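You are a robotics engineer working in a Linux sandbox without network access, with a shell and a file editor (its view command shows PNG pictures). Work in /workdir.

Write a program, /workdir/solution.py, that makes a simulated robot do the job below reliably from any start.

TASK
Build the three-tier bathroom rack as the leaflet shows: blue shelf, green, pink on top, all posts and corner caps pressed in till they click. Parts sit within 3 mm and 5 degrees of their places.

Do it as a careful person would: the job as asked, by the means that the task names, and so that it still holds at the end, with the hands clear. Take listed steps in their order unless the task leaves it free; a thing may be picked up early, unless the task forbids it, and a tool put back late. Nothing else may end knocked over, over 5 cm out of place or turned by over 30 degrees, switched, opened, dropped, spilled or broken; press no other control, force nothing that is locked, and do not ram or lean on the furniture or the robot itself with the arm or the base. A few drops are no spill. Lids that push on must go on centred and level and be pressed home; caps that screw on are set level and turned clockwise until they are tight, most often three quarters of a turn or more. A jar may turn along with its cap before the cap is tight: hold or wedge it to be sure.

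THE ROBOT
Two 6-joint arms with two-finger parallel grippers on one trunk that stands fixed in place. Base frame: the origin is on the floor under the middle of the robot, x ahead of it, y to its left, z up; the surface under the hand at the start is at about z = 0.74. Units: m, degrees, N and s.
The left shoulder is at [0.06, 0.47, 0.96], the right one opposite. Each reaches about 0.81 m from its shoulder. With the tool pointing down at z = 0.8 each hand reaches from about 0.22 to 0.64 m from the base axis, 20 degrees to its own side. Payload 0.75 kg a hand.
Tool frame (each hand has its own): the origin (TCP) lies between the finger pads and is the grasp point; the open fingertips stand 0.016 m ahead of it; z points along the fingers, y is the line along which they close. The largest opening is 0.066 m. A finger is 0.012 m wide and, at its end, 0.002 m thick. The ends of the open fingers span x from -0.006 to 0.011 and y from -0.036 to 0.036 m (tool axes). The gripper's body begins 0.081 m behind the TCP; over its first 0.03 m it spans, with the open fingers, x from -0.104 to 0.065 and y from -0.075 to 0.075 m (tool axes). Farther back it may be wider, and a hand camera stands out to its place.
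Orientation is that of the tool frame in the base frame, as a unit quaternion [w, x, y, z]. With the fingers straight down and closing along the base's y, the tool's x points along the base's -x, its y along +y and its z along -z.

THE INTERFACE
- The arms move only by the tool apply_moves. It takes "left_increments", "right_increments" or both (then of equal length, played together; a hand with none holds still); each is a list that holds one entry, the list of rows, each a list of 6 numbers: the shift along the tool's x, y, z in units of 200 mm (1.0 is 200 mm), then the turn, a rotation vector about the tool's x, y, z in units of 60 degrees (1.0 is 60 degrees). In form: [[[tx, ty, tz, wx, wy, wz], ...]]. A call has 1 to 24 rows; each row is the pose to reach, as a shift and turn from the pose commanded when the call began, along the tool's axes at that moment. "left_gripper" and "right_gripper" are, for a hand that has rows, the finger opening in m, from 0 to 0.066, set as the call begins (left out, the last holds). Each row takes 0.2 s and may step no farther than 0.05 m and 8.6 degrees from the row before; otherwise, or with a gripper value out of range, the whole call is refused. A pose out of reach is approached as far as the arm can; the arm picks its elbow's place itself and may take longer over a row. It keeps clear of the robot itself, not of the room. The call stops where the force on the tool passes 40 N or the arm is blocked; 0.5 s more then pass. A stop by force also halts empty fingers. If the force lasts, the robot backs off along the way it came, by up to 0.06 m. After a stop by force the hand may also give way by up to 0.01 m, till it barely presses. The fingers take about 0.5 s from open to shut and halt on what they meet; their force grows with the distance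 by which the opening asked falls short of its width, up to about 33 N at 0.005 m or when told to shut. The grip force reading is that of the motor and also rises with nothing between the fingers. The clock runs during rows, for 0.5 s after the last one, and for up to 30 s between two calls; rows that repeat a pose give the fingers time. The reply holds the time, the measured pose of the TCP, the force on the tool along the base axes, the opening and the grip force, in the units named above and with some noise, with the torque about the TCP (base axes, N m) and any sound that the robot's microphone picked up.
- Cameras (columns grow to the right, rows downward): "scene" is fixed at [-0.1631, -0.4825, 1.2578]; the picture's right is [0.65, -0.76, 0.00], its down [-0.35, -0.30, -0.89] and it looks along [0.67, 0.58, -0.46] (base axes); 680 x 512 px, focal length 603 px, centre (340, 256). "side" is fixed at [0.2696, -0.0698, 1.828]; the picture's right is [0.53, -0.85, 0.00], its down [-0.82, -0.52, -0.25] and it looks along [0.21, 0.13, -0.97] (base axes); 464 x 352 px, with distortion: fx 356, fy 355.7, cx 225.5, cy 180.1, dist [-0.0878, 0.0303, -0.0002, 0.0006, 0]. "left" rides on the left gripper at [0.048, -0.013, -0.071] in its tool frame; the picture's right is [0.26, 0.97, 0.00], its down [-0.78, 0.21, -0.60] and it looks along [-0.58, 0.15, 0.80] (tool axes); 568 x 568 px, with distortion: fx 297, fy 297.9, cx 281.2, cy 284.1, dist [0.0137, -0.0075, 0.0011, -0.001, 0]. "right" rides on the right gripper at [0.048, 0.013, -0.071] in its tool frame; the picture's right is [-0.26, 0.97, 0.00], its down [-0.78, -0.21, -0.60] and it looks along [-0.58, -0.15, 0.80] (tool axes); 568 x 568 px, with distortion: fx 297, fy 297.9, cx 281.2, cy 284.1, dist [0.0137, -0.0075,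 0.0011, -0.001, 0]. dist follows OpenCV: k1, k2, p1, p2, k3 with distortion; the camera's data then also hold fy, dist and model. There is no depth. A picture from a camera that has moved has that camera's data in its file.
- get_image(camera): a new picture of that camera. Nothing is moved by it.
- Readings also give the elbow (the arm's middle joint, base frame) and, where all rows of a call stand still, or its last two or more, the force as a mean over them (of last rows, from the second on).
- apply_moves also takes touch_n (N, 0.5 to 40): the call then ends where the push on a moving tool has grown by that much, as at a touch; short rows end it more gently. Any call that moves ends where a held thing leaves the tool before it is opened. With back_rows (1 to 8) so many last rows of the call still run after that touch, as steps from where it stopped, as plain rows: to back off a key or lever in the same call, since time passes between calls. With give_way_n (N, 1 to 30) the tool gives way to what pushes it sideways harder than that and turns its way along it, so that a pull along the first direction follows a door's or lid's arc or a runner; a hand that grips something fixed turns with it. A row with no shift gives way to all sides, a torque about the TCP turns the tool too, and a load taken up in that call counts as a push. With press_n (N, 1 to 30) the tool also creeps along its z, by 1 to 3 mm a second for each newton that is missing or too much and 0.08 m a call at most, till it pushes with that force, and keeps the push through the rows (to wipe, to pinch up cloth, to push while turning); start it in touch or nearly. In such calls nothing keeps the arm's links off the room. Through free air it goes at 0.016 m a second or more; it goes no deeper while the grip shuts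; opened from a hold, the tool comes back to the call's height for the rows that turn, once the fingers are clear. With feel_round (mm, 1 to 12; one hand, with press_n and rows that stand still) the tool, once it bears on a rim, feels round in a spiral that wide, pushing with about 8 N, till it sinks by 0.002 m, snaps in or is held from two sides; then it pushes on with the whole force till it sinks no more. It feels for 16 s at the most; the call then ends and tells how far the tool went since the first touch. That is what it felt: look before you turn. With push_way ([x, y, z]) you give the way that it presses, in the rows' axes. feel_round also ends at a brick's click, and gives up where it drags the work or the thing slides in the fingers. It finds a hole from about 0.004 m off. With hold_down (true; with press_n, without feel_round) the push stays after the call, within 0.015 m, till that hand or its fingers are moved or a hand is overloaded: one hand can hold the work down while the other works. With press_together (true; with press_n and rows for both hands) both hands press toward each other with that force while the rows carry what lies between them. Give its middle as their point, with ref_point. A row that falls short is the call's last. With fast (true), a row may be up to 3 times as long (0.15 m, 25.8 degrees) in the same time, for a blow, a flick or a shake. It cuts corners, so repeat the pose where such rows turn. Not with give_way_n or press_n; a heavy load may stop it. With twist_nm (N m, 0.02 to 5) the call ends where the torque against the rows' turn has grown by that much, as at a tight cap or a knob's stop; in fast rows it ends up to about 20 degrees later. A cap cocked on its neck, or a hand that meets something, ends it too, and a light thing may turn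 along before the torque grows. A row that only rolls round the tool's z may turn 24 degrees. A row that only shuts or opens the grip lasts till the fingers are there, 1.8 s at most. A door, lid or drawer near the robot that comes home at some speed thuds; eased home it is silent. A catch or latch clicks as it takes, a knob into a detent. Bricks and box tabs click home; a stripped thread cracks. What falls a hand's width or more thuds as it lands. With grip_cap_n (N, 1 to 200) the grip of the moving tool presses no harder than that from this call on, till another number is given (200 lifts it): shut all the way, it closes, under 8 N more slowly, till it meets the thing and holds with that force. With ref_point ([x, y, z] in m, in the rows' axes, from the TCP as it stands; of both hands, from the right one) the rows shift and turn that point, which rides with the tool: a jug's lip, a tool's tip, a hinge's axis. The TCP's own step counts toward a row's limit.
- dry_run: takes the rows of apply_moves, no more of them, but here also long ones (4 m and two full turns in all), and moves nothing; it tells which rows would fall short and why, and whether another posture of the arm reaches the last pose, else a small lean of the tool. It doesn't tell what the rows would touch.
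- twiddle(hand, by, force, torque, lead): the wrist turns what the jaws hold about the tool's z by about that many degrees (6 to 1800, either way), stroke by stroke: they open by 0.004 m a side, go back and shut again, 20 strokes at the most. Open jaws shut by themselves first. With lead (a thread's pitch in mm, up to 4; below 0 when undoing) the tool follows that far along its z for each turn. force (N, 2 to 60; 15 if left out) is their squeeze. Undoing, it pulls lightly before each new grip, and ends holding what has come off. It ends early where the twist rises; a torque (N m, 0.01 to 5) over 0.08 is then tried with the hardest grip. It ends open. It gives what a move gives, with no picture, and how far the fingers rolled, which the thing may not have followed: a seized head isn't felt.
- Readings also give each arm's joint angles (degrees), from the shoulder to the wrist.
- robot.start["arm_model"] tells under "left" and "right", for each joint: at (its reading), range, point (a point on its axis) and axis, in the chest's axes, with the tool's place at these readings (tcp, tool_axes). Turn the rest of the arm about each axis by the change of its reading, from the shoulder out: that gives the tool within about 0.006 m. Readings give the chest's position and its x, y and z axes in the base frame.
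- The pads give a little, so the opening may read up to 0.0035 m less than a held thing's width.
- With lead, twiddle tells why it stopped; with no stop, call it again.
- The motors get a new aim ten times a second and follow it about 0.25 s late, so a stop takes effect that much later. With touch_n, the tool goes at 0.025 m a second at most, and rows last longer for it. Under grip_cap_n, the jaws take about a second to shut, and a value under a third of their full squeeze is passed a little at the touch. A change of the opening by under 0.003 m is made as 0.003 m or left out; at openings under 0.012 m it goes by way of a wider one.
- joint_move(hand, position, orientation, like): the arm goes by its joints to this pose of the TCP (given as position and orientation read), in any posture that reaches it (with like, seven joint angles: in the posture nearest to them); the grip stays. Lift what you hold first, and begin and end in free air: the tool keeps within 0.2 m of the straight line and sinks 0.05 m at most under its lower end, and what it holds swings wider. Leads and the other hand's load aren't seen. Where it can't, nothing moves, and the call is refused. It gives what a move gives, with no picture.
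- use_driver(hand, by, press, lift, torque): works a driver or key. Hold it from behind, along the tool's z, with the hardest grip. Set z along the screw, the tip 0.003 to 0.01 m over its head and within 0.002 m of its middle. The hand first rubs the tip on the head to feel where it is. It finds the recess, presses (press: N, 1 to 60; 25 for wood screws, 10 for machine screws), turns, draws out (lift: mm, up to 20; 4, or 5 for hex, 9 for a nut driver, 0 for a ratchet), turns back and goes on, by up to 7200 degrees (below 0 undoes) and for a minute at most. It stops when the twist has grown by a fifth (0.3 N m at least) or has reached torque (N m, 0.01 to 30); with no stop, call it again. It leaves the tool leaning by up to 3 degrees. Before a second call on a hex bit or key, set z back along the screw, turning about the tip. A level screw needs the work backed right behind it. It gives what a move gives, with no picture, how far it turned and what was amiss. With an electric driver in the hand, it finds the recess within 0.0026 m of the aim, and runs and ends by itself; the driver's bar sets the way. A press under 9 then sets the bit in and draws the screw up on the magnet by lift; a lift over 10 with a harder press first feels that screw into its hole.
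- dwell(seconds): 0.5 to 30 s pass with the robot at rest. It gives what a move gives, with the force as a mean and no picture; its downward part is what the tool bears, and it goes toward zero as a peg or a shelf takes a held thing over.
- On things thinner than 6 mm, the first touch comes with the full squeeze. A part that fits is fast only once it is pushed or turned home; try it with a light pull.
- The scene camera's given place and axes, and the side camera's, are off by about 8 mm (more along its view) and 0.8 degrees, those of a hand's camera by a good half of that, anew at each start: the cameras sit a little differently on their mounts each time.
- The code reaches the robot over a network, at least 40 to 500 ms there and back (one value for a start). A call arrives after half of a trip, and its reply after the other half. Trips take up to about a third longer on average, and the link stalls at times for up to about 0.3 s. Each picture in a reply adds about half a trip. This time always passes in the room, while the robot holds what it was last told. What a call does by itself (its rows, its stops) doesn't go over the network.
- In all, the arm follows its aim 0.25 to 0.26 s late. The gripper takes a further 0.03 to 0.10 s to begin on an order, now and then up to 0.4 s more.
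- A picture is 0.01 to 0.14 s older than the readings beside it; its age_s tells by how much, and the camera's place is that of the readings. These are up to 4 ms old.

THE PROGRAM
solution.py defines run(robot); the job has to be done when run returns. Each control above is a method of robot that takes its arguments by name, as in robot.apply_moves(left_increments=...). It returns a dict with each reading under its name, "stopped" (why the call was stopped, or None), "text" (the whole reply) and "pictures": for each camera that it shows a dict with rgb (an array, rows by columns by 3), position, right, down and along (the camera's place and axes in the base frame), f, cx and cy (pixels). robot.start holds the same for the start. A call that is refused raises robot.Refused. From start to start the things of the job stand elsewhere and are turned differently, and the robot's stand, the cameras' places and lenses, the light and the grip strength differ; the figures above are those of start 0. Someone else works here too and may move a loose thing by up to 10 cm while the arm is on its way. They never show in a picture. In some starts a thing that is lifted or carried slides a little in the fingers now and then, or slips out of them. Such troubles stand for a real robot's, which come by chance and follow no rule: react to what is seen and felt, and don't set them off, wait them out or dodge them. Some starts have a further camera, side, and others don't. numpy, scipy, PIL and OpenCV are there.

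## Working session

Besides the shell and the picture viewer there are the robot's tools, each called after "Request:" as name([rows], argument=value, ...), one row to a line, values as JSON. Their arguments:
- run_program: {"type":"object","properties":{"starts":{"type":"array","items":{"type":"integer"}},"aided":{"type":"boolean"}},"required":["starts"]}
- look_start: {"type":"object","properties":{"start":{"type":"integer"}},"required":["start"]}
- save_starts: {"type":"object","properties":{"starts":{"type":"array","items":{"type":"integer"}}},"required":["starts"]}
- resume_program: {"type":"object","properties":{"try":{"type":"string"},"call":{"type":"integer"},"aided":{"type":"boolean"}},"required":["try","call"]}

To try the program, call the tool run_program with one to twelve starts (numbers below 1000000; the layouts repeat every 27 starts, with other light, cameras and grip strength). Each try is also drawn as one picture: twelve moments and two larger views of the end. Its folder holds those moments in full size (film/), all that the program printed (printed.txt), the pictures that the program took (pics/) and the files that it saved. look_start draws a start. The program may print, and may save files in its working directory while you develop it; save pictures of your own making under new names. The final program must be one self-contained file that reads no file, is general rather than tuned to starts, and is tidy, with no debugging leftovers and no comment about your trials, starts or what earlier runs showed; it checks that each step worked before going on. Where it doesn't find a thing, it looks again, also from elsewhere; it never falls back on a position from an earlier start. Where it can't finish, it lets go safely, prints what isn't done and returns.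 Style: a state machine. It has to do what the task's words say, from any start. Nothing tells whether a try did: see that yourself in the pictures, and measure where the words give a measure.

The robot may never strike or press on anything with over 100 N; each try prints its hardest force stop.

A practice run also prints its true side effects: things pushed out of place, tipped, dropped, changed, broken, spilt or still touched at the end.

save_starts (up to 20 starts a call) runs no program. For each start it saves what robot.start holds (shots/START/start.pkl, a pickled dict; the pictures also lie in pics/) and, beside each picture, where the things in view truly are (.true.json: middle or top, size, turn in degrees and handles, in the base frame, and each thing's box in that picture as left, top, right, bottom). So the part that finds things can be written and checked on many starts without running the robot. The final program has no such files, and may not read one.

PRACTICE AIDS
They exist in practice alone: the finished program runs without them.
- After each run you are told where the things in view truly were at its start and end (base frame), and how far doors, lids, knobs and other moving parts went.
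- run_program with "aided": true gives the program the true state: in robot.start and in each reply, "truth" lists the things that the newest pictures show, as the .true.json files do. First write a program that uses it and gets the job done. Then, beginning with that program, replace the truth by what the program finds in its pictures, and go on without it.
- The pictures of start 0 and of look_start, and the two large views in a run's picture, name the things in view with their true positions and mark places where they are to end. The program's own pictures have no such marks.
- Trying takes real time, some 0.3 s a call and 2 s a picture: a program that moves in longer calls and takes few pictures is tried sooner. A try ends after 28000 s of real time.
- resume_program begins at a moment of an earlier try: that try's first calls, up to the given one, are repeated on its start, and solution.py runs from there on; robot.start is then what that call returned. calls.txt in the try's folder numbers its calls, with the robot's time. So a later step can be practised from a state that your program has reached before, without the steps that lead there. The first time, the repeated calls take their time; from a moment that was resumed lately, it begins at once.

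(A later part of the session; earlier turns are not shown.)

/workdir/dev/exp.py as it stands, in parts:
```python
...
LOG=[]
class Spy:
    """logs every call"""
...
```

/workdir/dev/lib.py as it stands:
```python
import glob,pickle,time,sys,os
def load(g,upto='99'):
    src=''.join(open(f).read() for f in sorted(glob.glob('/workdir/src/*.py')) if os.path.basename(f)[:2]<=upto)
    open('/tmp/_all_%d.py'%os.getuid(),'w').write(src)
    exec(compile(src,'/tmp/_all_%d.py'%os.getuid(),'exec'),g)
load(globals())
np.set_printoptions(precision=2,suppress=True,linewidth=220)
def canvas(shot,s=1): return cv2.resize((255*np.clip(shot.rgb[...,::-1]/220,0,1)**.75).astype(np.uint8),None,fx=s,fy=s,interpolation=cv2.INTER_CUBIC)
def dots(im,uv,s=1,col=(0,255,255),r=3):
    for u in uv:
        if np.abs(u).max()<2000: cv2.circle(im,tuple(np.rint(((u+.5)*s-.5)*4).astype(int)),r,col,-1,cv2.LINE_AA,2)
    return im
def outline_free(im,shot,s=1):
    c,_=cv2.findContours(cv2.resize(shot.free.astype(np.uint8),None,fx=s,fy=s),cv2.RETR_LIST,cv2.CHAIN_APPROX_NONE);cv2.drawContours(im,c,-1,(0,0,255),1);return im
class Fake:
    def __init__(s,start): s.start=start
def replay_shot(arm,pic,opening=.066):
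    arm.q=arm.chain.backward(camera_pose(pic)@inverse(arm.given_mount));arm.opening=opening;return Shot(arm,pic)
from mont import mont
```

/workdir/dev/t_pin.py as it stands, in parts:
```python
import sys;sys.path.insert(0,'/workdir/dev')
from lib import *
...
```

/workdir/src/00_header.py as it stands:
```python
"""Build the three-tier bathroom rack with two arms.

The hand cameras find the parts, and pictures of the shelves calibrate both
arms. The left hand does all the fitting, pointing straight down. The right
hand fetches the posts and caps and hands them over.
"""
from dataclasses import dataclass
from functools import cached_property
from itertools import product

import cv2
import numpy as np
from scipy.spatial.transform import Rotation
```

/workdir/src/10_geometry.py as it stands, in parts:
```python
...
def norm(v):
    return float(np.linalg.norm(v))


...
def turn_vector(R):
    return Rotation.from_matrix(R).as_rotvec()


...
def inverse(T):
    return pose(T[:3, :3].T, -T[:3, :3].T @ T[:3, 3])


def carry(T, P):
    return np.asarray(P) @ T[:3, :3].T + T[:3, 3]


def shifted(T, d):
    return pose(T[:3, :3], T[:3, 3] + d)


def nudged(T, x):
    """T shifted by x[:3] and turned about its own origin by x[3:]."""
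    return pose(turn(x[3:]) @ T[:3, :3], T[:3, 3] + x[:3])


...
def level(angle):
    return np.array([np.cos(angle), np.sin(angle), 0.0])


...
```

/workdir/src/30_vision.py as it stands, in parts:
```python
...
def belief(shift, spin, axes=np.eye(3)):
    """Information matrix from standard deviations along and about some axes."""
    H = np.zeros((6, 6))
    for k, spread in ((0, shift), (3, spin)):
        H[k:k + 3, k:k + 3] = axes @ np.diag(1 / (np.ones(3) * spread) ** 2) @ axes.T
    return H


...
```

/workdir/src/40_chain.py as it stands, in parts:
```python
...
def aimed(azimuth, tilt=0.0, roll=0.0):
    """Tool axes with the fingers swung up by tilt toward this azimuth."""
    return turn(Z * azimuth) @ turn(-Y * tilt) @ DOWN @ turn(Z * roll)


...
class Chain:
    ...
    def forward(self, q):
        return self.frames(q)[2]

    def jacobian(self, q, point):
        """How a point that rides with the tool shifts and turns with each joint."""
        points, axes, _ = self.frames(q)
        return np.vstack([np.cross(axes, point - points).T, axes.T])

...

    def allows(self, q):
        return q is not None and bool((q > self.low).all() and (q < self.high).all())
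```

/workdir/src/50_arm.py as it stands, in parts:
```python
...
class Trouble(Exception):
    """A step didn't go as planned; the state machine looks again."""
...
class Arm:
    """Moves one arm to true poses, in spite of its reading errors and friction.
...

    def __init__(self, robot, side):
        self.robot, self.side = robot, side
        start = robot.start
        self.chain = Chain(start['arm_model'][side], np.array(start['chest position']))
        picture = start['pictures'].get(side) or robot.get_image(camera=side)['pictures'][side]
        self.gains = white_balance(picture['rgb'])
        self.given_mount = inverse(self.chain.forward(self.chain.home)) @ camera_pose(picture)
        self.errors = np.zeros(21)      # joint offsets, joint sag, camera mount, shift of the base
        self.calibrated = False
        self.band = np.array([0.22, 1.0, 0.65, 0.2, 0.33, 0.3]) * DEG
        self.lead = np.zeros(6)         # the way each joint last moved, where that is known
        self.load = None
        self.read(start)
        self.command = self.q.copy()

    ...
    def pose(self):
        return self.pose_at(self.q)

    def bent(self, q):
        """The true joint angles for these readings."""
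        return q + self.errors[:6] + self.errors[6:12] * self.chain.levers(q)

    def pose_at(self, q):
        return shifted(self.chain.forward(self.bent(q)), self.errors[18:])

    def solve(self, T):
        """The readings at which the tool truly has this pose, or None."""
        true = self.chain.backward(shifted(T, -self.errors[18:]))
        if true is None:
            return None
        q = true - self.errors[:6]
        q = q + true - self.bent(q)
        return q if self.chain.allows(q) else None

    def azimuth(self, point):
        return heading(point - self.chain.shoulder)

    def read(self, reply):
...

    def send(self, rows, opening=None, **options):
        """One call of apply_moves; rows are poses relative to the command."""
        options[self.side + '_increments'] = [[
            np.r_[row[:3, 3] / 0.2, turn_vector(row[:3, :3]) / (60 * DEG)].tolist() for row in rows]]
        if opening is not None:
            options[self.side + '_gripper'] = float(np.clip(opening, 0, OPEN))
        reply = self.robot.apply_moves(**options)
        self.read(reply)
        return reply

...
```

Request:
run_program(starts=[4], aided=true)

```text
start 4: the program ran to its end; ended at 94 s after 93 calls; force stops 0; side effects: none; picture: runs/011_start4/film.png
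truly, at the start (base frame, m): blue shelf middle [0.563, 0.258, 0.761], turned 27.0 degrees; green shelf middle [0.364, 0.536, 0.757], turned 100.0 degrees; pink shelf middle [0.576, 0.52, 0.757], turned 84.0 degrees; rack post middle [0.514, 0.103, 0.795], turned 87.0 degrees; rack post middle [0.511, 0.051, 0.795], turned 87.0 degrees; rack post middle [0.508, -0.001, 0.795], turned 87.0 degrees; rack post middle [0.506, -0.053, 0.795], turned 87.0 degrees; rack post middle [0.456, 0.106, 0.795], turned 87.0 degrees; rack post middle [0.453, 0.054, 0.795], turned 87.0 degrees; rack post middle [0.451, 0.002, 0.795], turned 87.0 degrees; rack post middle [0.448, -0.05, 0.795], turned 87.0 degrees; corner cap middle [0.525, -0.123, 0.751], turned -154.0 degrees; corner cap middle [0.345, -0.007, 0.751], turned -92.0 degrees; corner cap middle [0.62, 0.092, 0.751], turned -26.0 degrees; corner cap middle [0.341, 0.182, 0.751], turned -161.0 degrees; post stand middle [0.452, 0.028, 0.751], turned -93.0 degrees
truly, at the end (base frame, m): blue shelf middle [0.563, 0.258, 0.761], turned 27.0 degrees; green shelf middle [0.364, 0.536, 0.757], turned 100.0 degrees; pink shelf middle [0.576, 0.52, 0.757], turned 84.0 degrees; rack post middle [0.514, 0.103, 0.795], turned 87.0 degrees; rack post middle [0.511, 0.051, 0.795], turned 87.0 degrees; rack post middle [0.508, -0.001, 0.795], turned 87.0 degrees; rack post middle [0.506, -0.053, 0.795], turned 87.0 degrees; rack post middle [0.456, 0.106, 0.795], turned 87.0 degrees; rack post middle [0.453, 0.054, 0.795], turned 87.0 degrees; rack post middle [0.451, 0.002, 0.795], turned 87.0 degrees; rack post middle [0.448, -0.05, 0.795], turned 87.0 degrees; corner cap middle [0.525, -0.123, 0.751], turned -154.0 degrees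; corner cap middle [0.345, -0.007, 0.751], turned -92.0 degrees; corner cap middle [0.62, 0.092, 0.751], turned -26.0 degrees; corner cap middle [0.341, 0.182, 0.751], turned -161.0 degrees; post stand middle [0.452, 0.028, 0.751], turned -93.0 degrees
0.09  0.02 -0.05] [-0.    0.01 -0.  ] F [-10.2   -0.08  -0.49] [ 0.    0.24 -0.03]
tx dq [ 0.   -0.    0.01  0.    0.01  0.  ] d [0.09 0.02 0.02] [ 0.    0.01 -0.  ] F [-9.79 -0.29  0.06] [ 0.01  0.25 -0.  ]
tx dq [ 0.   -0.06  0.08  0.   -0.03  0.  ] d [ 0.29  0.   -0.08] [-0.   -0.01 -0.  ] F [-8.97  0.75  1.36] [-0.01  0.21 -0.03]
tx dq [ 0.   -0.02  0.04  0.   -0.06  0.  ] d [-0.    0.03  0.01] [-0.   -0.04 -0.  ] F [-7.79  0.36  0.5 ] [ 0.02  0.22 -0.02]
tx dq [-0.02 -0.05  0.18 -0.01 -0.1  -0.  ] d [ 0.61 -0.19  0.48] [0.01 0.03 0.01] F [-10.85   1.12   0.85] [ 0.03  0.27 -0.03]
tx dq [ 0.   -0.04  0.03  0.   -0.    0.  ] d [ 0.15  0.02 -0.12] [-0.   -0.01 -0.  ] F [-10.76   1.07   0.75] [-0.04  0.22 -0.02]
tx dq [-0.   -0.    0.01 -0.    0.   -0.  ] d [ 0.05 -0.04  0.02] [0.   0.01 0.  ] F [-10.45   1.06   1.19] [-0.02  0.26 -0.01]
tx dq [ 0.   -0.04  0.05  0.   -0.02  0.  ] d [ 0.22  0.01 -0.01] [-0.  0. -0.] F [-9.43  0.6   1.21] [0.02 0.23 0.  ]
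tx dq [ 0.   -0.01  0.01  0.    0.01  0.  ] d [ 0.09  0.02 -0.05] [-0.    0.01 -0.  ] F [-8.71  0.08  1.4 ] [0.03 0.2  0.02]
tx dq [ 0.03 -0.07  0.   -0.02 -0.02  0.01] d [-0.11  0.17 -0.51] [ 0.01 -0.09 -0.03] F [-10.67  -0.71   0.87] [-0.02  0.15 -0.03]
tx dq [ 0.   -0.06  0.08  0.   -0.03  0.  ] d [ 0.29  0.   -0.08] [-0.   -0.01 -0.  ] F [-10.01   0.55   0.65] [ 0.03  0.1  -0.02]
tx dq [ 0.   -0.01  0.01  0.    0.01  0.  ] d [ 0.09  0.02 -0.05] [-0.    0.01 -0.  ] F [-9.25  0.81 -0.06] [ 0.05  0.17 -0.04]
tx dq [ 0.   -0.03  0.06  0.   -0.02  0.  ] d [0.22 0.01 0.06] [-0.    0.01 -0.  ] F [-8.89  0.25  0.88] [ 0.03  0.13 -0.02]
tx dq [ 0.01 -0.06  0.06  0.01 -0.06  0.  ] d [ 0.1   0.09 -0.12] [-0.01 -0.06 -0.01] F [-10.17   0.16   0.84] [ 0.01  0.22 -0.01]
tx dq [-0.   -0.02  0.08 -0.01  0.01  0.  ] d [ 0.46 -0.06  0.22] [ 0.01  0.06 -0.  ] F [-11.3   -0.48   0.32] [0.03 0.29 0.01]
tx dq [-0.   -0.02  0.11 -0.   -0.08 -0.  ] d [ 0.33 -0.05  0.4 ] [0.   0.01 0.  ] F [-10.01   1.27   0.85] [0.03 0.29 0.  ]
tx dq [ 0.01 -0.05  0.1   0.   -0.02  0.  ] d [0.47 0.04 0.11] [-0.    0.03 -0.01] F [-10.98   0.95   0.94] [ 0.06  0.28 -0.  ]
tx dq [ 0.   -0.01  0.01  0.    0.01  0.  ] d [ 0.09  0.02 -0.05] [-0.    0.01 -0.  ] F [-9.32  1.03  0.82] [ 0.02  0.24 -0.01]
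tx dq [-0.   -0.    0.01 -0.    0.   -0.  ] d [ 0.05 -0.04  0.02] [0.   0.01 0.  ] F [-8.82  0.77  1.29] [0.04 0.23 0.  ]
tx dq [ 0.01 -0.03  0.07  0.   -0.09  0.  ] d [0.08 0.06 0.11] [-0.01 -0.05 -0.  ] F [-11.07  -0.21   1.02] [ 0.    0.24 -0.01]
```

```bash
cd /workdir; head -75 runs/011_start4/printed.txt
```

```text
pre dq [-0.09  0.09  0.25 -0.   -0.36  2.22] d [ 0.4  -0.66  1.76] [ 0.   -0.03  2.31] F [-2.55 -0.56 -3.  ] [-0.03  0.19  0.02]
rz dq [-0.01 -0.    0.06  0.01 -0.03 -0.  ] d [ 0.28 -0.08  0.27] [-0.01  0.03  0.02] F [-0.17  0.84 -3.3 ] [-0.05  0.19 -0.01]
rz dq [ 0.02  0.01  0.03 -0.02 -0.06  0.27] d [0.02 0.1  0.25] [ 0.02 -0.01  0.23] F [ 0.72  0.37 -2.6 ] [-0.04  0.17  0.  ]
rz dq [-0.    0.04 -0.01 -0.    0.01 -0.  ] d [ 0.01 -0.04  0.23] [0.   0.03 0.  ] F [ 0.5   0.76 -3.1 ] [-0.02  0.13  0.01]
rz dq [-0.01  0.01  0.02 -0.    0.   -0.  ] d [ 0.13 -0.09  0.17] [0.   0.03 0.01] F [ 0.25  0.2  -3.  ] [-0.04  0.14 -0.02]
rz dq [-0.01  0.02  0.    0.01  0.01  0.13] d [ 0.06 -0.04  0.18] [-0.01  0.03  0.14] F [ 1.  -0.3 -2.9] [-0.05  0.11 -0.01]
rz dq [-0.01  0.02  0.01 -0.01 -0.01 -0.  ] d [ 0.04 -0.11  0.15] [0.01 0.02 0.01] F [ 1.28 -0.24 -2.1 ] [-0.04  0.1   0.02]
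rz dq [ 0.01 -0.    0.01  0.   -0.01  0.29] d [0.06 0.04 0.06] [-0.    0.    0.29] F [ 1.53 -0.41 -2.1 ] [-0.04  0.01 -0.  ]
rz dq [-0.   -0.01  0.04  0.   -0.03 -0.  ] d [ 0.14 -0.01  0.1 ] [-0. -0.  0.] F [ 1.75 -0.45 -1.8 ] [-0.04 -0.07  0.01]
rz dq [-0.    0.01  0.01 -0.01  0.01 -0.  ] d [ 0.11 -0.05  0.11] [0.01 0.03 0.  ] F [ 1.66 -0.39 -1.1 ] [-0.02 -0.02  0.01]
rz dq [-0.    0.02  0.01 -0.   -0.   -0.  ] d [ 0.07 -0.04  0.16] [0.   0.02 0.  ] F [ 1.95  0.74 -2.09] [-0.05 -0.02 -0.04]
rz dq [ 0.01  0.02 -0.02  0.    0.01  0.  ] d [-0.03  0.07  0.08] [-0.    0.02 -0.  ] F [ 1.39 -0.45 -1.1 ] [-0.04 -0.01 -0.02]
rz dq [ 0.01  0.01  0.01  0.   -0.    0.  ] d [0.05 0.06 0.08] [-0.    0.01 -0.  ] F [ 2.17  0.35 -2.29] [-0.07 -0.01 -0.01]
rz dq [-0.01  0.04 -0.06 -0.    0.11  0.3 ] d [ 0.06 -0.05  0.02] [0.01 0.09 0.31] F [7.63 0.4  0.23] [-0.07 -0.27  0.02]
rz dq [-0.   -0.   -0.01 -0.   -0.   -0.  ] d [-0.1  -0.02 -0.09] [ 0.   -0.02  0.  ] F [ 6.13  0.29 -0.06] [-0.05 -0.25 -0.  ]
rz dq [-0.01  0.01 -0.   -0.   -0.01 -0.  ] d [-0.03 -0.07  0.07] [0. 0. 0.] F [ 4.5   0.2  -1.18] [-0.04 -0.23  0.01]
rz dq [0. 0. 0. 0. 0. 0.] d [0. 0. 0.] [0. 0. 0.] F [ 5.11  0.39 -0.57] [-0.04 -0.2  -0.01]
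rz dq [-0.    0.04 -0.03 -0.    0.   -0.  ] d [-0.15 -0.02  0.13] [0. 0. 0.] F [ 3.55 -0.12 -0.78] [-0.07 -0.19 -0.02]
rz dq [ 0.    0.02 -0.04 -0.    0.03  0.  ] d [-0.13  0.01 -0.02] [ 0.    0.01 -0.  ] F [ 4.94 -0.22 -0.17] [-0.05 -0.18 -0.05]
rz dq [ 0.01  0.01  0.   -0.02 -0.01  0.4 ] d [-0.   -0.01  0.07] [0.02 0.   0.38] F [ 2.02 -0.41 -0.79] [-0.04 -0.19  0.03]
rz dq [-0.    0.01 -0.03 -0.    0.07  0.  ] d [ 0.09 -0.   -0.06] [0.   0.05 0.  ] F [ 6.24 -0.3  -0.67] [-0.06 -0.24  0.06]
rz dq [-0.01  0.   -0.   -0.   -0.   -0.  ] d [-0.04 -0.06 -0.01] [ 0.   -0.01  0.  ] F [ 7.04 -0.37 -0.15] [-0.07 -0.24  0.01]
rz dq [0. 0. 0. 0. 0. 0.] d [0. 0. 0.] [0. 0. 0.] F [ 5.34 -0.9  -0.27] [-0.09 -0.22  0.06]
rz dq [-0.    0.02 -0.    0.01  0.01  0.39] d [0.07 0.02 0.11] [-0.01  0.03  0.4 ] F [ 3.11 -0.08 -0.38] [-0.05 -0.17  0.01]
rz dq [-0.    0.04 -0.02  0.    0.    0.  ] d [-0.05  0.    0.22] [0.   0.03 0.  ] F [ 2.62  0.24 -0.28] [-0.06 -0.18 -0.01]
pre dq [-0.02  1.43 -2.    0.04  3.39 -0.08] d [ 1.94 -0.11  1.35] [ 0.14  2.82 -0.04] F [7.85 0.22 0.56] [-0.06 -0.22  0.03]
ry dq [-0.    0.02 -0.06 -0.    0.02 -0.  ] d [-0.23 -0.01 -0.12] [ 0.   -0.01  0.  ] F [ 7.5  -0.4   0.93] [-0.04 -0.24  0.01]
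ry dq [-0.15  0.   -0.01  0.29  0.09 -0.28] d [ 0.23 -0.2  -0.02] [-0.26  0.1   0.01] F [ 9.22 -0.17  1.52] [ 0.05 -0.26  0.01]
ry dq [ 0.01  0.14 -0.26 -0.01  0.42 -0.02] d [ 0.12  0.05 -0.15] [ 0.02  0.3  -0.03] F [ 9.01 -0.58  0.12] [-0.09 -0.24  0.02]
ry dq [-0.01  0.02 -0.04  0.01 -0.03 -0.  ] d [-0.33 -0.02 -0.03] [-0.01 -0.05  0.01] F [ 9.33 -0.08  0.59] [-0.04 -0.27 -0.03]
ry dq [ 0.    0.02 -0.06  0.    0.02  0.  ] d [-0.28  0.03 -0.14] [-0.   -0.02 -0.  ] F [ 7.74 -0.72  1.28] [-0.07 -0.22  0.01]
ry dq [ 0.01 -0.   -0.02  0.   -0.    0.  ] d [-0.11  0.09 -0.1 ] [-0.   -0.02 -0.01] F [ 7.66 -1.24  0.67] [-0.06 -0.24 -0.  ]
ry dq [-0.    0.01 -0.04 -0.    0.06 -0.  ] d [ 0.   -0.03 -0.08] [0.   0.04 0.  ] F [ 7.46 -0.62  0.96] [-0.06 -0.19 -0.01]
ry dq [ 0.    0.04 -0.08 -0.01  0.21  0.  ] d [ 0.27 -0.04 -0.13] [ 0.02  0.16 -0.  ] F [ 7.45 -0.12  0.86] [-0.1  -0.25  0.03]
ry dq [-0.   -0.   -0.01 -0.   -0.   -0.  ] d [-0.09 -0.02 -0.09] [-0.   -0.02  0.  ] F [ 8.   -0.18 -0.78] [-0.06 -0.24  0.02]
ry dq [-0.    0.05 -0.08 -0.    0.03 -0.  ] d [-0.29 -0.01  0.02] [0.   0.01 0.  ] F [ 7.33 -0.29  0.97] [-0.05 -0.2   0.06]
ry dq [-0.01  0.1  -0.13  0.01  0.28 -0.  ] d [ 0.37 -0.07  0.12] [0.01 0.25 0.01] F [10.67 -1.06  1.39] [-0.1  -0.26  0.01]
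ry dq [ 0.    0.02 -0.06  0.    0.02  0.  ] d [-0.28  0.03 -0.14] [-0.   -0.02 -0.  ] F [ 9.14 -0.55  0.33] [-0.08 -0.21  0.  ]
ry dq [-0.01  0.1  -0.14  0.    0.28 -0.  ] d [ 0.28 -0.09  0.1 ] [0.01 0.24 0.01] F [10.04 -0.6   0.99] [-0.09 -0.25  0.01]
ry dq [ 0.01  0.02 -0.06 -0.01  0.    0.  ] d [-0.33  0.03 -0.18] [ 0.01 -0.05 -0.01] F [9.61 0.18 1.  ] [-0.05 -0.24  0.05]
ry dq [ 0.   -0.   -0.02  0.   -0.01  0.  ] d [-0.14  0.02 -0.11] [-0.   -0.03 -0.  ] F [8.06 0.2  0.58] [-0.05 -0.22  0.05]
ry dq [-0.01  0.26 -0.1   0.    0.22 -0.  ] d [ 0.48 -0.08  1.44] [0.02 0.37 0.01] F [ 9.96 -0.54  1.01] [-0.06 -0.26  0.  ]
ry dq [ 0.01  0.01 -0.07 -0.02  0.1   0.  ] d [-0.06 -0.01 -0.25] [ 0.02  0.04 -0.01] F [ 9.25 -1.03  1.02] [-0.06 -0.23 -0.01]
ry dq [ 0.   -0.   -0.02  0.   -0.01  0.  ] d [-0.14  0.02 -0.11] [-0.   -0.03 -0.  ] F [ 7.74 -0.57  0.81] [-0.04 -0.23 -0.01]
ry dq [ 0.01  0.18 -0.19  0.    0.42  0.  ] d [0.57 0.02 0.43] [ 0.02  0.41 -0.  ] F [ 9.5  -0.98  1.34] [-0.1  -0.25  0.06]
ry dq [ 0.   -0.   -0.02  0.   -0.01  0.  ] d [-0.14  0.02 -0.11] [-0.   -0.03 -0.  ] F [ 7.68 -1.79  1.46] [-0.1  -0.23 -0.01]
ry dq [ 0.    0.02 -0.06  0.    0.02  0.  ] d [-0.27  0.03 -0.14] [-0.   -0.02 -0.  ] F [ 8.18 -0.86  0.49] [-0.01 -0.22 -0.  ]
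ry dq [-0.    0.   -0.04 -0.    0.06 -0.  ] d [-0.   -0.02 -0.16] [0.   0.03 0.  ] F [ 6.99 -1.28  0.89] [-0.06 -0.22  0.03]
ry dq [ 0.03  0.02 -0.06 -0.08  0.02  0.09] d [-0.28 -0.01 -0.14] [ 0.07 -0.03  0.03] F [ 6.26 -1.12  0.73] [-0.05 -0.2   0.03]
ry dq [ 0.01  0.18 -0.2  -0.    0.38 -0.02] d [0.4  0.04 0.42] [ 0.02  0.37 -0.03] F [ 7.91 -1.61  1.77] [-0.1  -0.26 -0.02]
pre dq [ 0.4  -0.01 -0.02 -0.01 -0.01  0.4 ] d [ 0.05  2.93 -0.17] [ 0.04 -0.04 -0.  ] F [ 7.94 -1.68  0.82] [-0.06 -0.22  0.01]
ty dq [ 0.14  0.04 -0.12  0.    0.1   0.11] d [-0.21  1.1  -0.27] [ 0.01  0.02 -0.03] F [ 8.56 -1.28  1.08] [-0.04 -0.24 -0.  ]
ty dq [ 0.02 -0.02 -0.02 -0.01 -0.02  0.  ] d [-0.21  0.13 -0.23] [ 0.   -0.06 -0.02] F [ 7.86 -1.32  1.72] [-0.02 -0.23 -0.  ]
ty dq [ 0.    0.02 -0.06  0.    0.02  0.  ] d [-0.27  0.03 -0.15] [-0.   -0.02 -0.  ] F [ 9.01 -1.06  0.51] [-0.   -0.23 -0.02]
ty dq [ 0.01  0.03 -0.02  0.    0.01  0.  ] d [-0.03  0.07  0.15] [-0.    0.03 -0.  ] F [ 7.05 -0.55  0.43] [-0.06 -0.2  -0.02]
ty dq [ 0.02  0.03 -0.05 -0.    0.02  0.08] d [-0.19  0.18 -0.05] [ 0.   -0.01  0.06] F [ 4.82 -1.16  0.03] [-0.01 -0.07 -0.04]
ty dq [ 0.01  0.   -0.    0.01 -0.    0.  ] d [-0.01  0.11 -0.  ] [-0.   -0.   -0.01] F [ 4.78 -0.08  0.73] [-0.05 -0.08  0.04]
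ty dq [ 0.03  0.   -0.01 -0.02 -0.    0.01] d [-0.04  0.18 -0.01] [ 0.02 -0.01 -0.03] F [ 4.28 -0.18  0.08] [-0.06 -0.07 -0.04]
ty dq [ 0.    0.   -0.01  0.   -0.    0.  ] d [-0.05  0.04 -0.01] [-0.   -0.01 -0.  ] F [ 3.91 -0.89 -0.05] [-0.02 -0.06 -0.01]
ty dq [ 0.01  0.01 -0.01  0.   -0.01  0.  ] d [-0.1   0.09 -0.03] [-0.   -0.02 -0.01] F [ 5.9  -1.19  0.02] [ 0.03 -0.12  0.  ]
ty dq [ 0.    0.03 -0.05  0.    0.02  0.  ] d [-0.18  0.05 -0.05] [-0. -0. -0.] F [ 4.64 -1.63 -0.29] [-0.01 -0.09 -0.01]
ty dq [ 0.04  0.01 -0.    0.01 -0.01  0.09] d [0.01 0.3  0.07] [-0.    0.    0.05] F [1.42 0.47 0.13] [-0.05  0.03 -0.04]
ty dq [ 0.04 -0.    0.   -0.02  0.    0.01] d [0.05 0.2  0.01] [ 0.02  0.   -0.03] F [ 2.01 -1.82 -1.13] [-0.01 -0.04 -0.01]
ty dq [ 0.01  0.04 -0.03  0.01  0.    0.  ] d [-0.08  0.11  0.21] [-0.    0.02 -0.01] F [ 4.56 -1.43 -0.6 ] [-0.01 -0.02  0.02]
ty dq [ 0.02  0.01 -0.03  0.01 -0.02  0.  ] d [-0.2   0.18 -0.05] [-0.01 -0.04 -0.01] F [ 4.53 -1.65 -0.6 ] [-0.   -0.06 -0.02]
ty dq [ 0.    0.   -0.01  0.   -0.    0.  ] d [-0.05  0.04 -0.01] [-0.   -0.01 -0.  ] F [ 4.39 -1.18 -0.81] [ 0.01 -0.06  0.  ]
ty dq [ 0.    0.01 -0.03  0.    0.06  0.  ] d [ 0.04  0.04 -0.07] [ 0.    0.04 -0.  ] F [ 5.25 -1.09 -0.14] [ 0.02 -0.08 -0.02]
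ty dq [ 0.07  0.02 -0.05 -0.01  0.03  0.09] d [-0.11  0.45 -0.04] [0.02 0.   0.02] F [ 1.31 -0.42 -0.08] [ 0.    0.01 -0.04]
ty dq [ 0.02 -0.    0.03  0.01  0.02  0.  ] d [0.25 0.17 0.13] [-0.    0.05 -0.01] F [ 0.52 -0.87 -1.66] [-0.03  0.02 -0.03]
ty dq [ 0.01 -0.02  0.05  0.   -0.03  0.  ] d [0.17 0.05 0.12] [-0.    0.01 -0.  ] F [ 1.97 -0.68 -1.33] [ 0.01  0.04 -0.03]
ty dq [ 0.21 -0.01 -0.03 -0.01 -0.01  0.18] d [-0.08  1.5  -0.19] [ 0.02 -0.05 -0.03] F [ 1.85 -0.98 -0.94] [0.01 0.05 0.02]
pre dq [ 0.13 -0.    2.24  0.02 -0.68  0.11] d [10.52  0.05 10.49] [0.12 1.55 0.01] F [-9.59  0.12  1.35] [ 0.05  0.26 -0.05]
tx dq [ 0.   -0.01  0.01  0.    0.01  0.  ] d [ 0.09  0.02 -0.05] [-0.    0.01 -0.  ] F [-10.2   -0.08  -0.49] [ 0.    0.24 -0.03]
tx dq [ 0.   -0.    0.01  0.    0.01  0.  ] d [0.09 0.02 0.02] [ 0.    0.01 -0.  ] F [-9.79 -0.29  0.06] [ 0.01  0.25 -0.  ]
tx dq [ 0.   -0.06  0.08  0.   -0.03  0.  ] d [ 0.29  0.   -0.08] [-0.   -0.01 -0.  ] F [-8.97  0.75  1.36] [-0.01  0.21 -0.03]
```

```bash
cd /workdir; python3 - <<'E'
s=open('src/50_arm.py').read()
a=s.index("    def send(self, rows")
s=s[:a]+'''    def send(self, rows, opening=None):
        """One call of apply_moves; rows are poses relative to the command."""
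        order = {self.side + '_increments': [[
            np.r_[row[:3, 3] / 0.2, turn_vector(row[:3, :3]) / (60 * DEG)].tolist() for row in rows]]}
        if opening is not None:
            order[self.side + '_gripper'] = float(np.clip(opening, 0, OPEN))
        reply = self.robot.apply_moves(**order)
        self.read(reply)
        self.clicks += len(re.findall('snap|click', reply['text']))
        if reply['stopped'] or 'out of reach' in reply['text']:
            self.command = self.q.copy()
            self.doubt[:, 0, 0] += DEG ** 2
            raise Trouble(f"the {self.side} arm was stopped: {reply['stopped'] or 'out of reach'}")

    def play(self, commands, opening=None):
        """Run through these joint commands."""
        steps, last = [], self.command
        for q in commands:
            step = gap(self.chain.forward(q), self.chain.forward(last))
            count = int(max(norm(step[:3]) / 0.044, norm(step[3:]) / (7.8 * DEG))) + 1
            steps += [last + (q - last) * (k + 1) / count for k in range(count)]
            last = q
        for chunk in np.array_split(steps, -(-len(steps) // 24)):
            back = inverse(self.chain.forward(self.command))
            self.send([back @ self.chain.forward(q) for q in chunk], opening)
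            self.command, opening = chunk[-1], None

    def follow(self, path, touching=False, opening=None):
        """Take the joints along a path, leading each by its dead band."""
        commands, command, last, ways = [], self.command, self.q, np.zeros(6)
        start = turned_at = self.q
        for q in path:
            moves = np.abs(q - last) > 0.03 * DEG
            turned_at = np.where(moves & (np.sign(q - last) != ways), last, turned_at)
            ways = np.where(moves, np.sign(q - last), ways)
            last = np.where(moves, q, last)
            command = np.where(moves, q + ways * self.band, command)
            commands.append(command)
        self.play(commands + commands[-1:], opening)
        if not touching:
            self.learn(ways, (self.q - turned_at) * ways > 0.1 * DEG, norm(np.ptp([start, *path], axis=0)))

    def learn(self, ways, followed, travel):
        """Kalman update of each joint's command and dead band, from how far it trails."""
        self.doubt += np.diag([0.05 * DEG + 0.012 * travel, 0.01 * DEG + 0.001 * travel]) ** 2
        surprise = self.command - self.q - ways * self.band
        surprise = np.where(followed, surprise, ways * np.maximum(ways * surprise + 0.05 * DEG, 0))
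        seen = np.c_[np.abs(ways), ways]
        spread = np.einsum('jab,jb->ja', self.doubt, seen)
        gain = spread / ((spread * seen).sum(1) + (0.14 * DEG) ** 2)[:, None]
        self.command = self.command - gain[:, 0] * surprise
        self.band = np.clip(self.band + gain[:, 1] * surprise, 0.4 * self.BAND, 2.2 * self.BAND)
        self.doubt -= gain[:, :, None] * spread[:, None, :] * followed[:, None, None]

    def swing(self, *goals, opening=None):
        """Go through free air by the joints, easing in and out."""
        path, last = [], self.q
        for q in goals:
            way = gap(self.pose_at(q), self.pose_at(last))
            count = int(max(norm(way[:3]) / 0.03, np.abs(q - last).max() / (6 * DEG), norm(way[3:]) / (6 * DEG))) + 2
            path += [last + (q - last) * (1 - np.cos(np.pi * (k + 1) / count)) / 2 for k in range(count)]
            last = q
        self.follow(path, opening=opening)

    def line_to(self, T, step):
        """Joint angles along a straight line from here, or None."""
        start = self.pose
        way = gap(T, start)
        count = int(max(norm(way[:3]) / step, norm(way[3:]) / (4 * DEG))) + 1
        path = [self.solve(nudged(start, way * np.sin(np.pi / 2 * (k + 1) / count)), 3 * DEG) for k in range(count)]
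        if any(q is None for q in path) or np.abs(np.diff([self.q] + path, axis=0)).max() > 40 * DEG:
            return None
        return path

    def slide(self, T, step=0.012, touching=False):
        """Go straight to a pose."""
        path = self.line_to(T, step)
        if path is None:
            raise Trouble(f'the {self.side} arm cannot go straight there')
        self.follow(path, touching)

    def settle(self, T, point=(0, 0, 0), within=(0.6 * MM, 0.6 * MM, 1.2 * MM), axes=None, twist=1.0 * DEG, tries=7):
        """Trim till a point of the tool is where pose T puts it, within so much along these axes."""
        scale = belief(within, twist, T[:3, :3] if axes is None else axes)
        for attempt in range(tries + 1):
            here = self.pose
            error = np.r_[carry(T, point) - carry(here, point), gap(T, here)[3:]]
            misfit = np.sqrt(error @ scale @ error)
            if misfit < 1.1 + 0.08 * attempt or attempt == tries:
                return misfit
            J = self.chain.jacobian(self.bent(self.q), carry(here, point))
            effort = np.diag((self.band / self.band.min()) / DEG ** 2)
            change = np.linalg.solve(J.T @ scale @ J + effort, J.T @ scale @ error)
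            self.follow([self.q + 0.85 * change])

    def grip(self, opening):
        """Set the fingers, with the arm standing still."""
        self.send([np.eye(4)] * 3, opening)
        return self.opening
'''
s=s.replace('''        self.band = np.array([0.22, 1.0, 0.65, 0.2, 0.33, 0.3]) * DEG
        self.lead = np.zeros(6)         # the way each joint last moved, where that is known
        self.load = None
''','''        self.band = self.BAND
        self.doubt = np.array([np.diag([DEG, 0.25 * band]) ** 2 for band in self.BAND])
        self.load, self.clicks = None, 0
''')
s=s.replace('''    """

    def __init__(self, robot, side):''','''    """

    BAND = np.array([0.13, 1.0, 0.4, 0.18, 0.28, 0.16]) * DEG

    def __init__(self, robot, side):''')
s=s.replace('''    def solve(self, T):''','''    def solve(self, T, leeway=0.0):''').replace("self.chain.allows(q) else","self.chain.allows(q, leeway) else")
open('src/50_arm.py','w').write(s)
s=open('src/40_chain.py').read()
s=s.replace('''    def allows(self, q):
        return q is not None and bool((q > self.low).all() and (q < self.high).all())''','''    def allows(self, q, leeway):
        return bool((q > self.low - leeway).all() and (q < self.high + leeway).all())''')
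open('src/40_chain.py','w').write(s)
s=open('src/00_header.py').read()
s=s.replace('from dataclasses','import re\nfrom dataclasses')
open('src/00_header.py','w').write(s)
E
cat > solution.py <<'E'
import sys;sys.path.insert(0,'/workdir/dev')
from exp import *
def run(robot):
    robot=Spy(robot);robot.quiet=True
    L=Arm(robot,'left');rng=np.random.default_rng(0);t0=time.time()
    U=np.repeat([MM,DEG],3);tip=np.array([0,0,.074])
    def err(T): return np.r_[carry(T,tip)-carry(L.pose,tip),gap(T,L.pose)[3:]]/U
    for i in range(8):
        p=L.chain.shoulder+level(rng.uniform(-40,10)*DEG)*rng.uniform(.28,.52);p[2]=rng.uniform(.95,1.03)
        T=pose(aimed(L.azimuth(p),0,rng.uniform(-2,2)),p)
        L.swing(L.solve(shifted(T,.03*Z)));e0=err(shifted(T,.03*Z))
        L.slide(T);e1=err(T);n=robot.n
        m=L.settle(T,tip);e2=err(T);n=robot.n-n
        T=shifted(T,-.006*Z);L.slide(T,.003);e3=err(T)
        T=shifted(T,-.012*Z);L.slide(T,.004);e4=err(T)
        print('swing',e0,'slide',e1,'\n  settle',n,round(m,2),e2,'\n  down',e3,e4,'band',L.band/DEG)
    print('real',time.time()-t0,'robot',LOG[-1]['time_s'],robot.n,t0,time.time())
E
```

```text
(no output)
```

Request:
run_program(starts=[4,5], aided=true)

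```text
start 4: the program ran to its end; ended at 106 s after 63 calls; force stops 0; side effects: none; picture: runs/012_start4/film.png
truly, at the start (base frame, m): blue shelf middle [0.563, 0.258, 0.761], turned 27.0 degrees; green shelf middle [0.364, 0.536, 0.757], turned 100.0 degrees; pink shelf middle [0.576, 0.52, 0.757], turned 84.0 degrees; rack post middle [0.514, 0.103, 0.795], turned 87.0 degrees; rack post middle [0.511, 0.051, 0.795], turned 87.0 degrees; rack post middle [0.508, -0.001, 0.795], turned 87.0 degrees; rack post middle [0.506, -0.053, 0.795], turned 87.0 degrees; rack post middle [0.456, 0.106, 0.795], turned 87.0 degrees; rack post middle [0.453, 0.054, 0.795], turned 87.0 degrees; rack post middle [0.451, 0.002, 0.795], turned 87.0 degrees; rack post middle [0.448, -0.05, 0.795], turned 87.0 degrees; corner cap middle [0.525, -0.123, 0.751], turned -154.0 degrees; corner cap middle [0.345, -0.007, 0.751], turned -92.0 degrees; corner cap middle [0.62, 0.092, 0.751], turned -26.0 degrees; corner cap middle [0.341, 0.182, 0.751], turned -161.0 degrees; post stand middle [0.452, 0.028, 0.751], turned -93.0 degrees
truly, at the end (base frame, m): blue shelf middle [0.563, 0.258, 0.761], turned 27.0 degrees; green shelf middle [0.364, 0.536, 0.757], turned 100.0 degrees; pink shelf middle [0.576, 0.52, 0.757], turned 84.0 degrees; rack post middle [0.514, 0.103, 0.795], turned 87.0 degrees; rack post middle [0.511, 0.051, 0.795], turned 87.0 degrees; rack post middle [0.508, -0.001, 0.795], turned 87.0 degrees; rack post middle [0.506, -0.053, 0.795], turned 87.0 degrees; rack post middle [0.456, 0.106, 0.795], turned 87.0 degrees; rack post middle [0.453, 0.054, 0.795], turned 87.0 degrees; rack post middle [0.451, 0.002, 0.795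], turned 87.0 degrees; rack post middle [0.448, -0.05, 0.795], turned 87.0 degrees; corner cap middle [0.525, -0.123, 0.751], turned -154.0 degrees; corner cap middle [0.345, -0.007, 0.751], turned -92.0 degrees; corner cap middle [0.62, 0.092, 0.751], turned -26.0 degrees; corner cap middle [0.341, 0.182, 0.751], turned -161.0 degrees; post stand middle [0.452, 0.028, 0.751], turned -93.0 degrees
swing [-0.32  1.22  0.48  0.45  0.35  0.17] slide [ 0.11 -0.4   2.22 -0.21 -0.58 -0.11] 
  settle 4 0.71 [-0.1  -0.23 -0.42 -0.18 -0.41 -0.1 ] 
  down [-0.05 -0.38 -1.04 -0.01 -0.12 -0.07] [ 0.36 -0.29 -0.95  0.   -0.08 -0.06] band [0.13 0.83 0.36 0.16 0.19 0.2 ]
swing [ 0.36  1.04  2.07  0.12 -0.42  0.06] slide [-0.51 -0.77  3.23 -0.01 -0.25 -0.09] 
  settle 1 0.96 [ 0.12 -0.21  0.93 -0.19 -0.19  0.28] 
  down [-0.28  1.28 -1.66  0.21  0.27  0.11] [ 0.32 -1.31 -0.25 -0.09  0.02 -0.1 ] band [0.09 0.97 0.4  0.07 0.14 0.24]
swing [-0.81 -0.52  0.26 -0.25  0.23  0.09] slide [ 0.31 -0.43  1.54 -0.25 -0.22 -0.21] 
  settle 7 2.13 [ 0.26  1.23  0.4   0.14  0.14 -0.06] 
  down [-0.98 -0.64 -0.3  -0.19  0.08 -0.14] [ 0.18 -0.89 -1.31 -0.08  0.25 -0.16] band [0.17 1.   0.18 0.14 0.27 0.16]
swing [-0.42  0.54 -4.73  0.64  0.88 -0.17] slide [-0.67 -0.85  2.5  -0.09 -0.41  0.3 ] 
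  settle 2 1.02 [ 0.41  0.19 -0.79  0.19 -0.03  0.15] 
  down [ 0.1  -0.31  0.16 -0.03  0.01 -0.29] [ 0.73  0.6   0.28 -0.01 -0.18 -0.06] band [0.11 0.78 0.3  0.1  0.15 0.3 ]
swing [ 0.43  0.91  1.52  0.03 -0.14  0.41] slide [ 0.37  0.38 -1.05  0.01 -0.33 -0.14] 
  settle 4 0.96 [ 0.26 -0.48 -0.23 -0.07 -0.22  0.03] 
  down [-0.99  2.05 -0.11  0.19  0.08  0.13] [-0.04  0.38 -0.78 -0.1   0.01  0.14] band [0.17 0.84 0.4  0.07 0.24 0.22]
swing [-0.11 -0.88  1.3  -0.87  0.66 -0.28] slide [-1.07 -1.06  0.72 -0.35 -0.15  0.08] 
  settle 2 0.62 [-0.19  0.3   0.12  0.06 -0.1   0.06] 
  down [-0.11  0.26 -0.08  0.23  0.11  0.06] [-0.12  0.57  0.16  0.15 -0.04  0.06] band [0.21 0.73 0.36 0.19 0.29 0.35]
swing [ 1.08 -0.67  2.53 -0.06 -0.53 -0.02] slide [-1.42  0.34 -1.15  0.24  0.21 -0.06] 
  settle 4 1.4 [ 0.64  0.48  0.4   0.1  -0.17  0.18] 
  down [-0.67  0.68 -1.08  0.13  0.19 -0.1 ] [-0.51 -0.8  -0.82 -0.26  0.18  0.18] band [0.18 0.79 0.41 0.19 0.2  0.3 ]
swing [ 0.64  2.16  0.25  0.46 -0.34 -0.48] slide [-0.53 -3.42  0.13 -0.18  0.14  0.43] 
  settle 3 1.01 [-0.08 -0.55  0.44  0.1  -0.02  0.1 ] 
  down [-0.06 -0.36  0.13  0.11  0.16 -0.35] [-0.47 -0.71 -0.68 -0.22  0.09 -0.17] band [0.15 0.86 0.34 0.12 0.13 0.14]
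real 57.34120059013367 robot 106.2 63 1798600102.5327513 1798600159.8739552

start 5: the program ran to its end; ended at 100 s after 57 calls; force stops 0; side effects: none; picture: runs/012_start5/film.png
truly, at the start (base frame, m): blue shelf middle [0.392, 0.234, 0.761], turned 122.0 degrees; green shelf middle [0.605, 0.294, 0.757], turned 97.0 degrees; pink shelf middle [0.494, 0.596, 0.757], turned -34.0 degrees; rack post middle [0.494, -0.029, 0.795], turned 95.0 degrees; rack post middle [0.498, -0.081, 0.795], turned 95.0 degrees; rack post middle [0.503, -0.133, 0.795], turned 95.0 degrees; rack post middle [0.507, -0.185, 0.795], turned 95.0 degrees; rack post middle [0.436, -0.034, 0.795], turned 95.0 degrees; rack post middle [0.44, -0.086, 0.795], turned 95.0 degrees; rack post middle [0.445, -0.137, 0.795], turned 95.0 degrees; rack post middle [0.449, -0.189, 0.795], turned 95.0 degrees; corner cap middle [0.289, 0.068, 0.751], turned 176.0 degrees; corner cap middle [0.583, -0.112, 0.751], turned -3.0 degrees; corner cap middle [0.545, -0.258, 0.751], turned 152.0 degrees; corner cap middle [0.396, 0.04, 0.751], turned 60.0 degrees; post stand middle [0.443, -0.112, 0.751], turned -85.0 degrees
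truly, at the end (base frame, m): blue shelf middle [0.392, 0.234, 0.761], turned 122.0 degrees; green shelf middle [0.605, 0.294, 0.757], turned 97.0 degrees; pink shelf middle [0.494, 0.596, 0.757], turned -34.0 degrees; rack post middle [0.494, -0.029, 0.795], turned 95.0 degrees; rack post middle [0.498, -0.081, 0.795], turned 95.0 degrees; rack post middle [0.503, -0.133, 0.795], turned 95.0 degrees; rack post middle [0.507, -0.185, 0.795], turned 95.0 degrees; rack post middle [0.436, -0.034, 0.795], turned 95.0 degrees; rack post middle [0.44, -0.086, 0.795], turned 95.0 degrees; rack post middle [0.445, -0.137, 0.795], turned 95.0 degrees; rack post middle [0.449, -0.189, 0.795], turned 95.0 degrees; corner cap middle [0.289, 0.068, 0.751], turned 176.0 degrees; corner cap middle [0.583, -0.112, 0.751], turned -3.0 degrees; corner cap middle [0.545, -0.258, 0.751], turned 152.0 degrees; corner cap middle [0.396, 0.04, 0.751], turned 60.0 degrees; post stand middle [0.443, -0.112, 0.751], turned -85.0 degrees
swing [ 0.1   2.03  1.63  0.43 -0.36  0.33] slide [ 0.05 -1.3   1.34  0.17 -0.09 -0.15] 
  settle 6 0.74 [-0.18  0.16 -0.66  0.14  0.25 -0.02] 
  down [ 0.   -0.01 -0.29  0.1   0.17  0.03] [-1.29  0.03  0.23  0.09  0.23  0.01] band [0.2  0.92 0.39 0.16 0.15 0.23]
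swing [ 1.26 -2.07  3.39 -0.3  -0.62 -0.42] slide [-1.07  2.26  3.42  0.42 -0.3   0.54] 
  settle 2 0.93 [ 0.36  0.19 -0.51  0.32 -0.35  0.05] 
  down [-0.28 -0.19 -1.23  0.09 -0.2   0.11] [-0.11  0.42  1.76 -0.08 -0.11  0.19] band [0.12 1.23 0.42 0.15 0.23 0.22]
swing [ 0.55  2.    0.69 -0.25 -0.11 -0.05] slide [-1.39 -0.63 -0.31 -0.13  0.33 -0.15] 
  settle 3 1.28 [ 0.37  0.5  -0.87  0.13  0.03  0.07] 
  down [-0.49 -0.    2.81  0.12 -0.02 -0.02] [-0.41 -0.94 -0.34 -0.1  -0.03 -0.11] band [0.21 1.25 0.42 0.18 0.13 0.24]
swing [ 0.96 -0.4  -4.39  0.62  0.95  0.02] slide [ 0.15 -0.08  4.18 -0.06 -0.81 -0.09] 
  settle 1 0.64 [-0.15 -0.18  0.52 -0.11 -0.09  0.23] 
  down [-0.1  -1.08  0.46  0.06  0.15 -0.17] [ 0.66 -0.45  0.14 -0.18 -0.28  0.27] band [0.1  0.89 0.55 0.09 0.27 0.18]
swing [ 0.16  0.46  0.58  0.01 -0.02 -0.04] slide [ 0.23  0.46  0.02  0.01 -0.31 -0.03] 
  settle 0 0.91 [ 0.23  0.46  0.02  0.01 -0.31 -0.03] 
  down [-0.23  0.43  1.37  0.01  0.08 -0.02] [-0.11 -0.74  0.13 -0.03  0.15  0.03] band [0.1  0.88 0.61 0.09 0.32 0.18]
swing [ 1.94 -3.07  2.02 -0.93 -0.22  0.02] slide [-2.7  -0.02 -1.26 -0.39  0.7   0.25] 
  settle 3 0.41 [ 0.09  0.07 -0.27 -0.22  0.07 -0.17] 
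  down [-1.04  1.19 -0.54  0.04  0.34 -0.09] [-1.81 -0.01  0.15  0.24  0.14 -0.07] band [0.18 0.88 0.49 0.1  0.28 0.21]
swing [ 0.11  0.9   1.57  0.3  -0.28 -0.14] slide [-0.37 -0.7  -0.39  0.12  0.08  0.3 ] 
  settle 4 0.94 [-0.15  0.25  0.92  0.21 -0.05  0.13] 
  down [-0.43  0.36 -0.81  0.23  0.01  0.14] [-0.59 -0.3   0.06 -0.04  0.23  0.1 ] band [0.22 0.91 0.4  0.13 0.17 0.27]
swing [ 0.14 -0.19  0.6   0.13 -0.53 -0.08] slide [ 0.85  0.5   0.86 -0.02 -0.32 -0.18] 
  settle 2 1.15 [-0.6  -0.24 -0.09 -0.18  0.1   0.34] 
  down [ 0.36 -0.14  1.23  0.01  0.02  0.01] [-0.32  0.08 -0.86  0.11  0.24 -0.02] band [0.21 1.08 0.39 0.11 0.21 0.22]
real 52.96938347816467 robot 100.4 57 1798600102.5327516 1798600155.5021386
```

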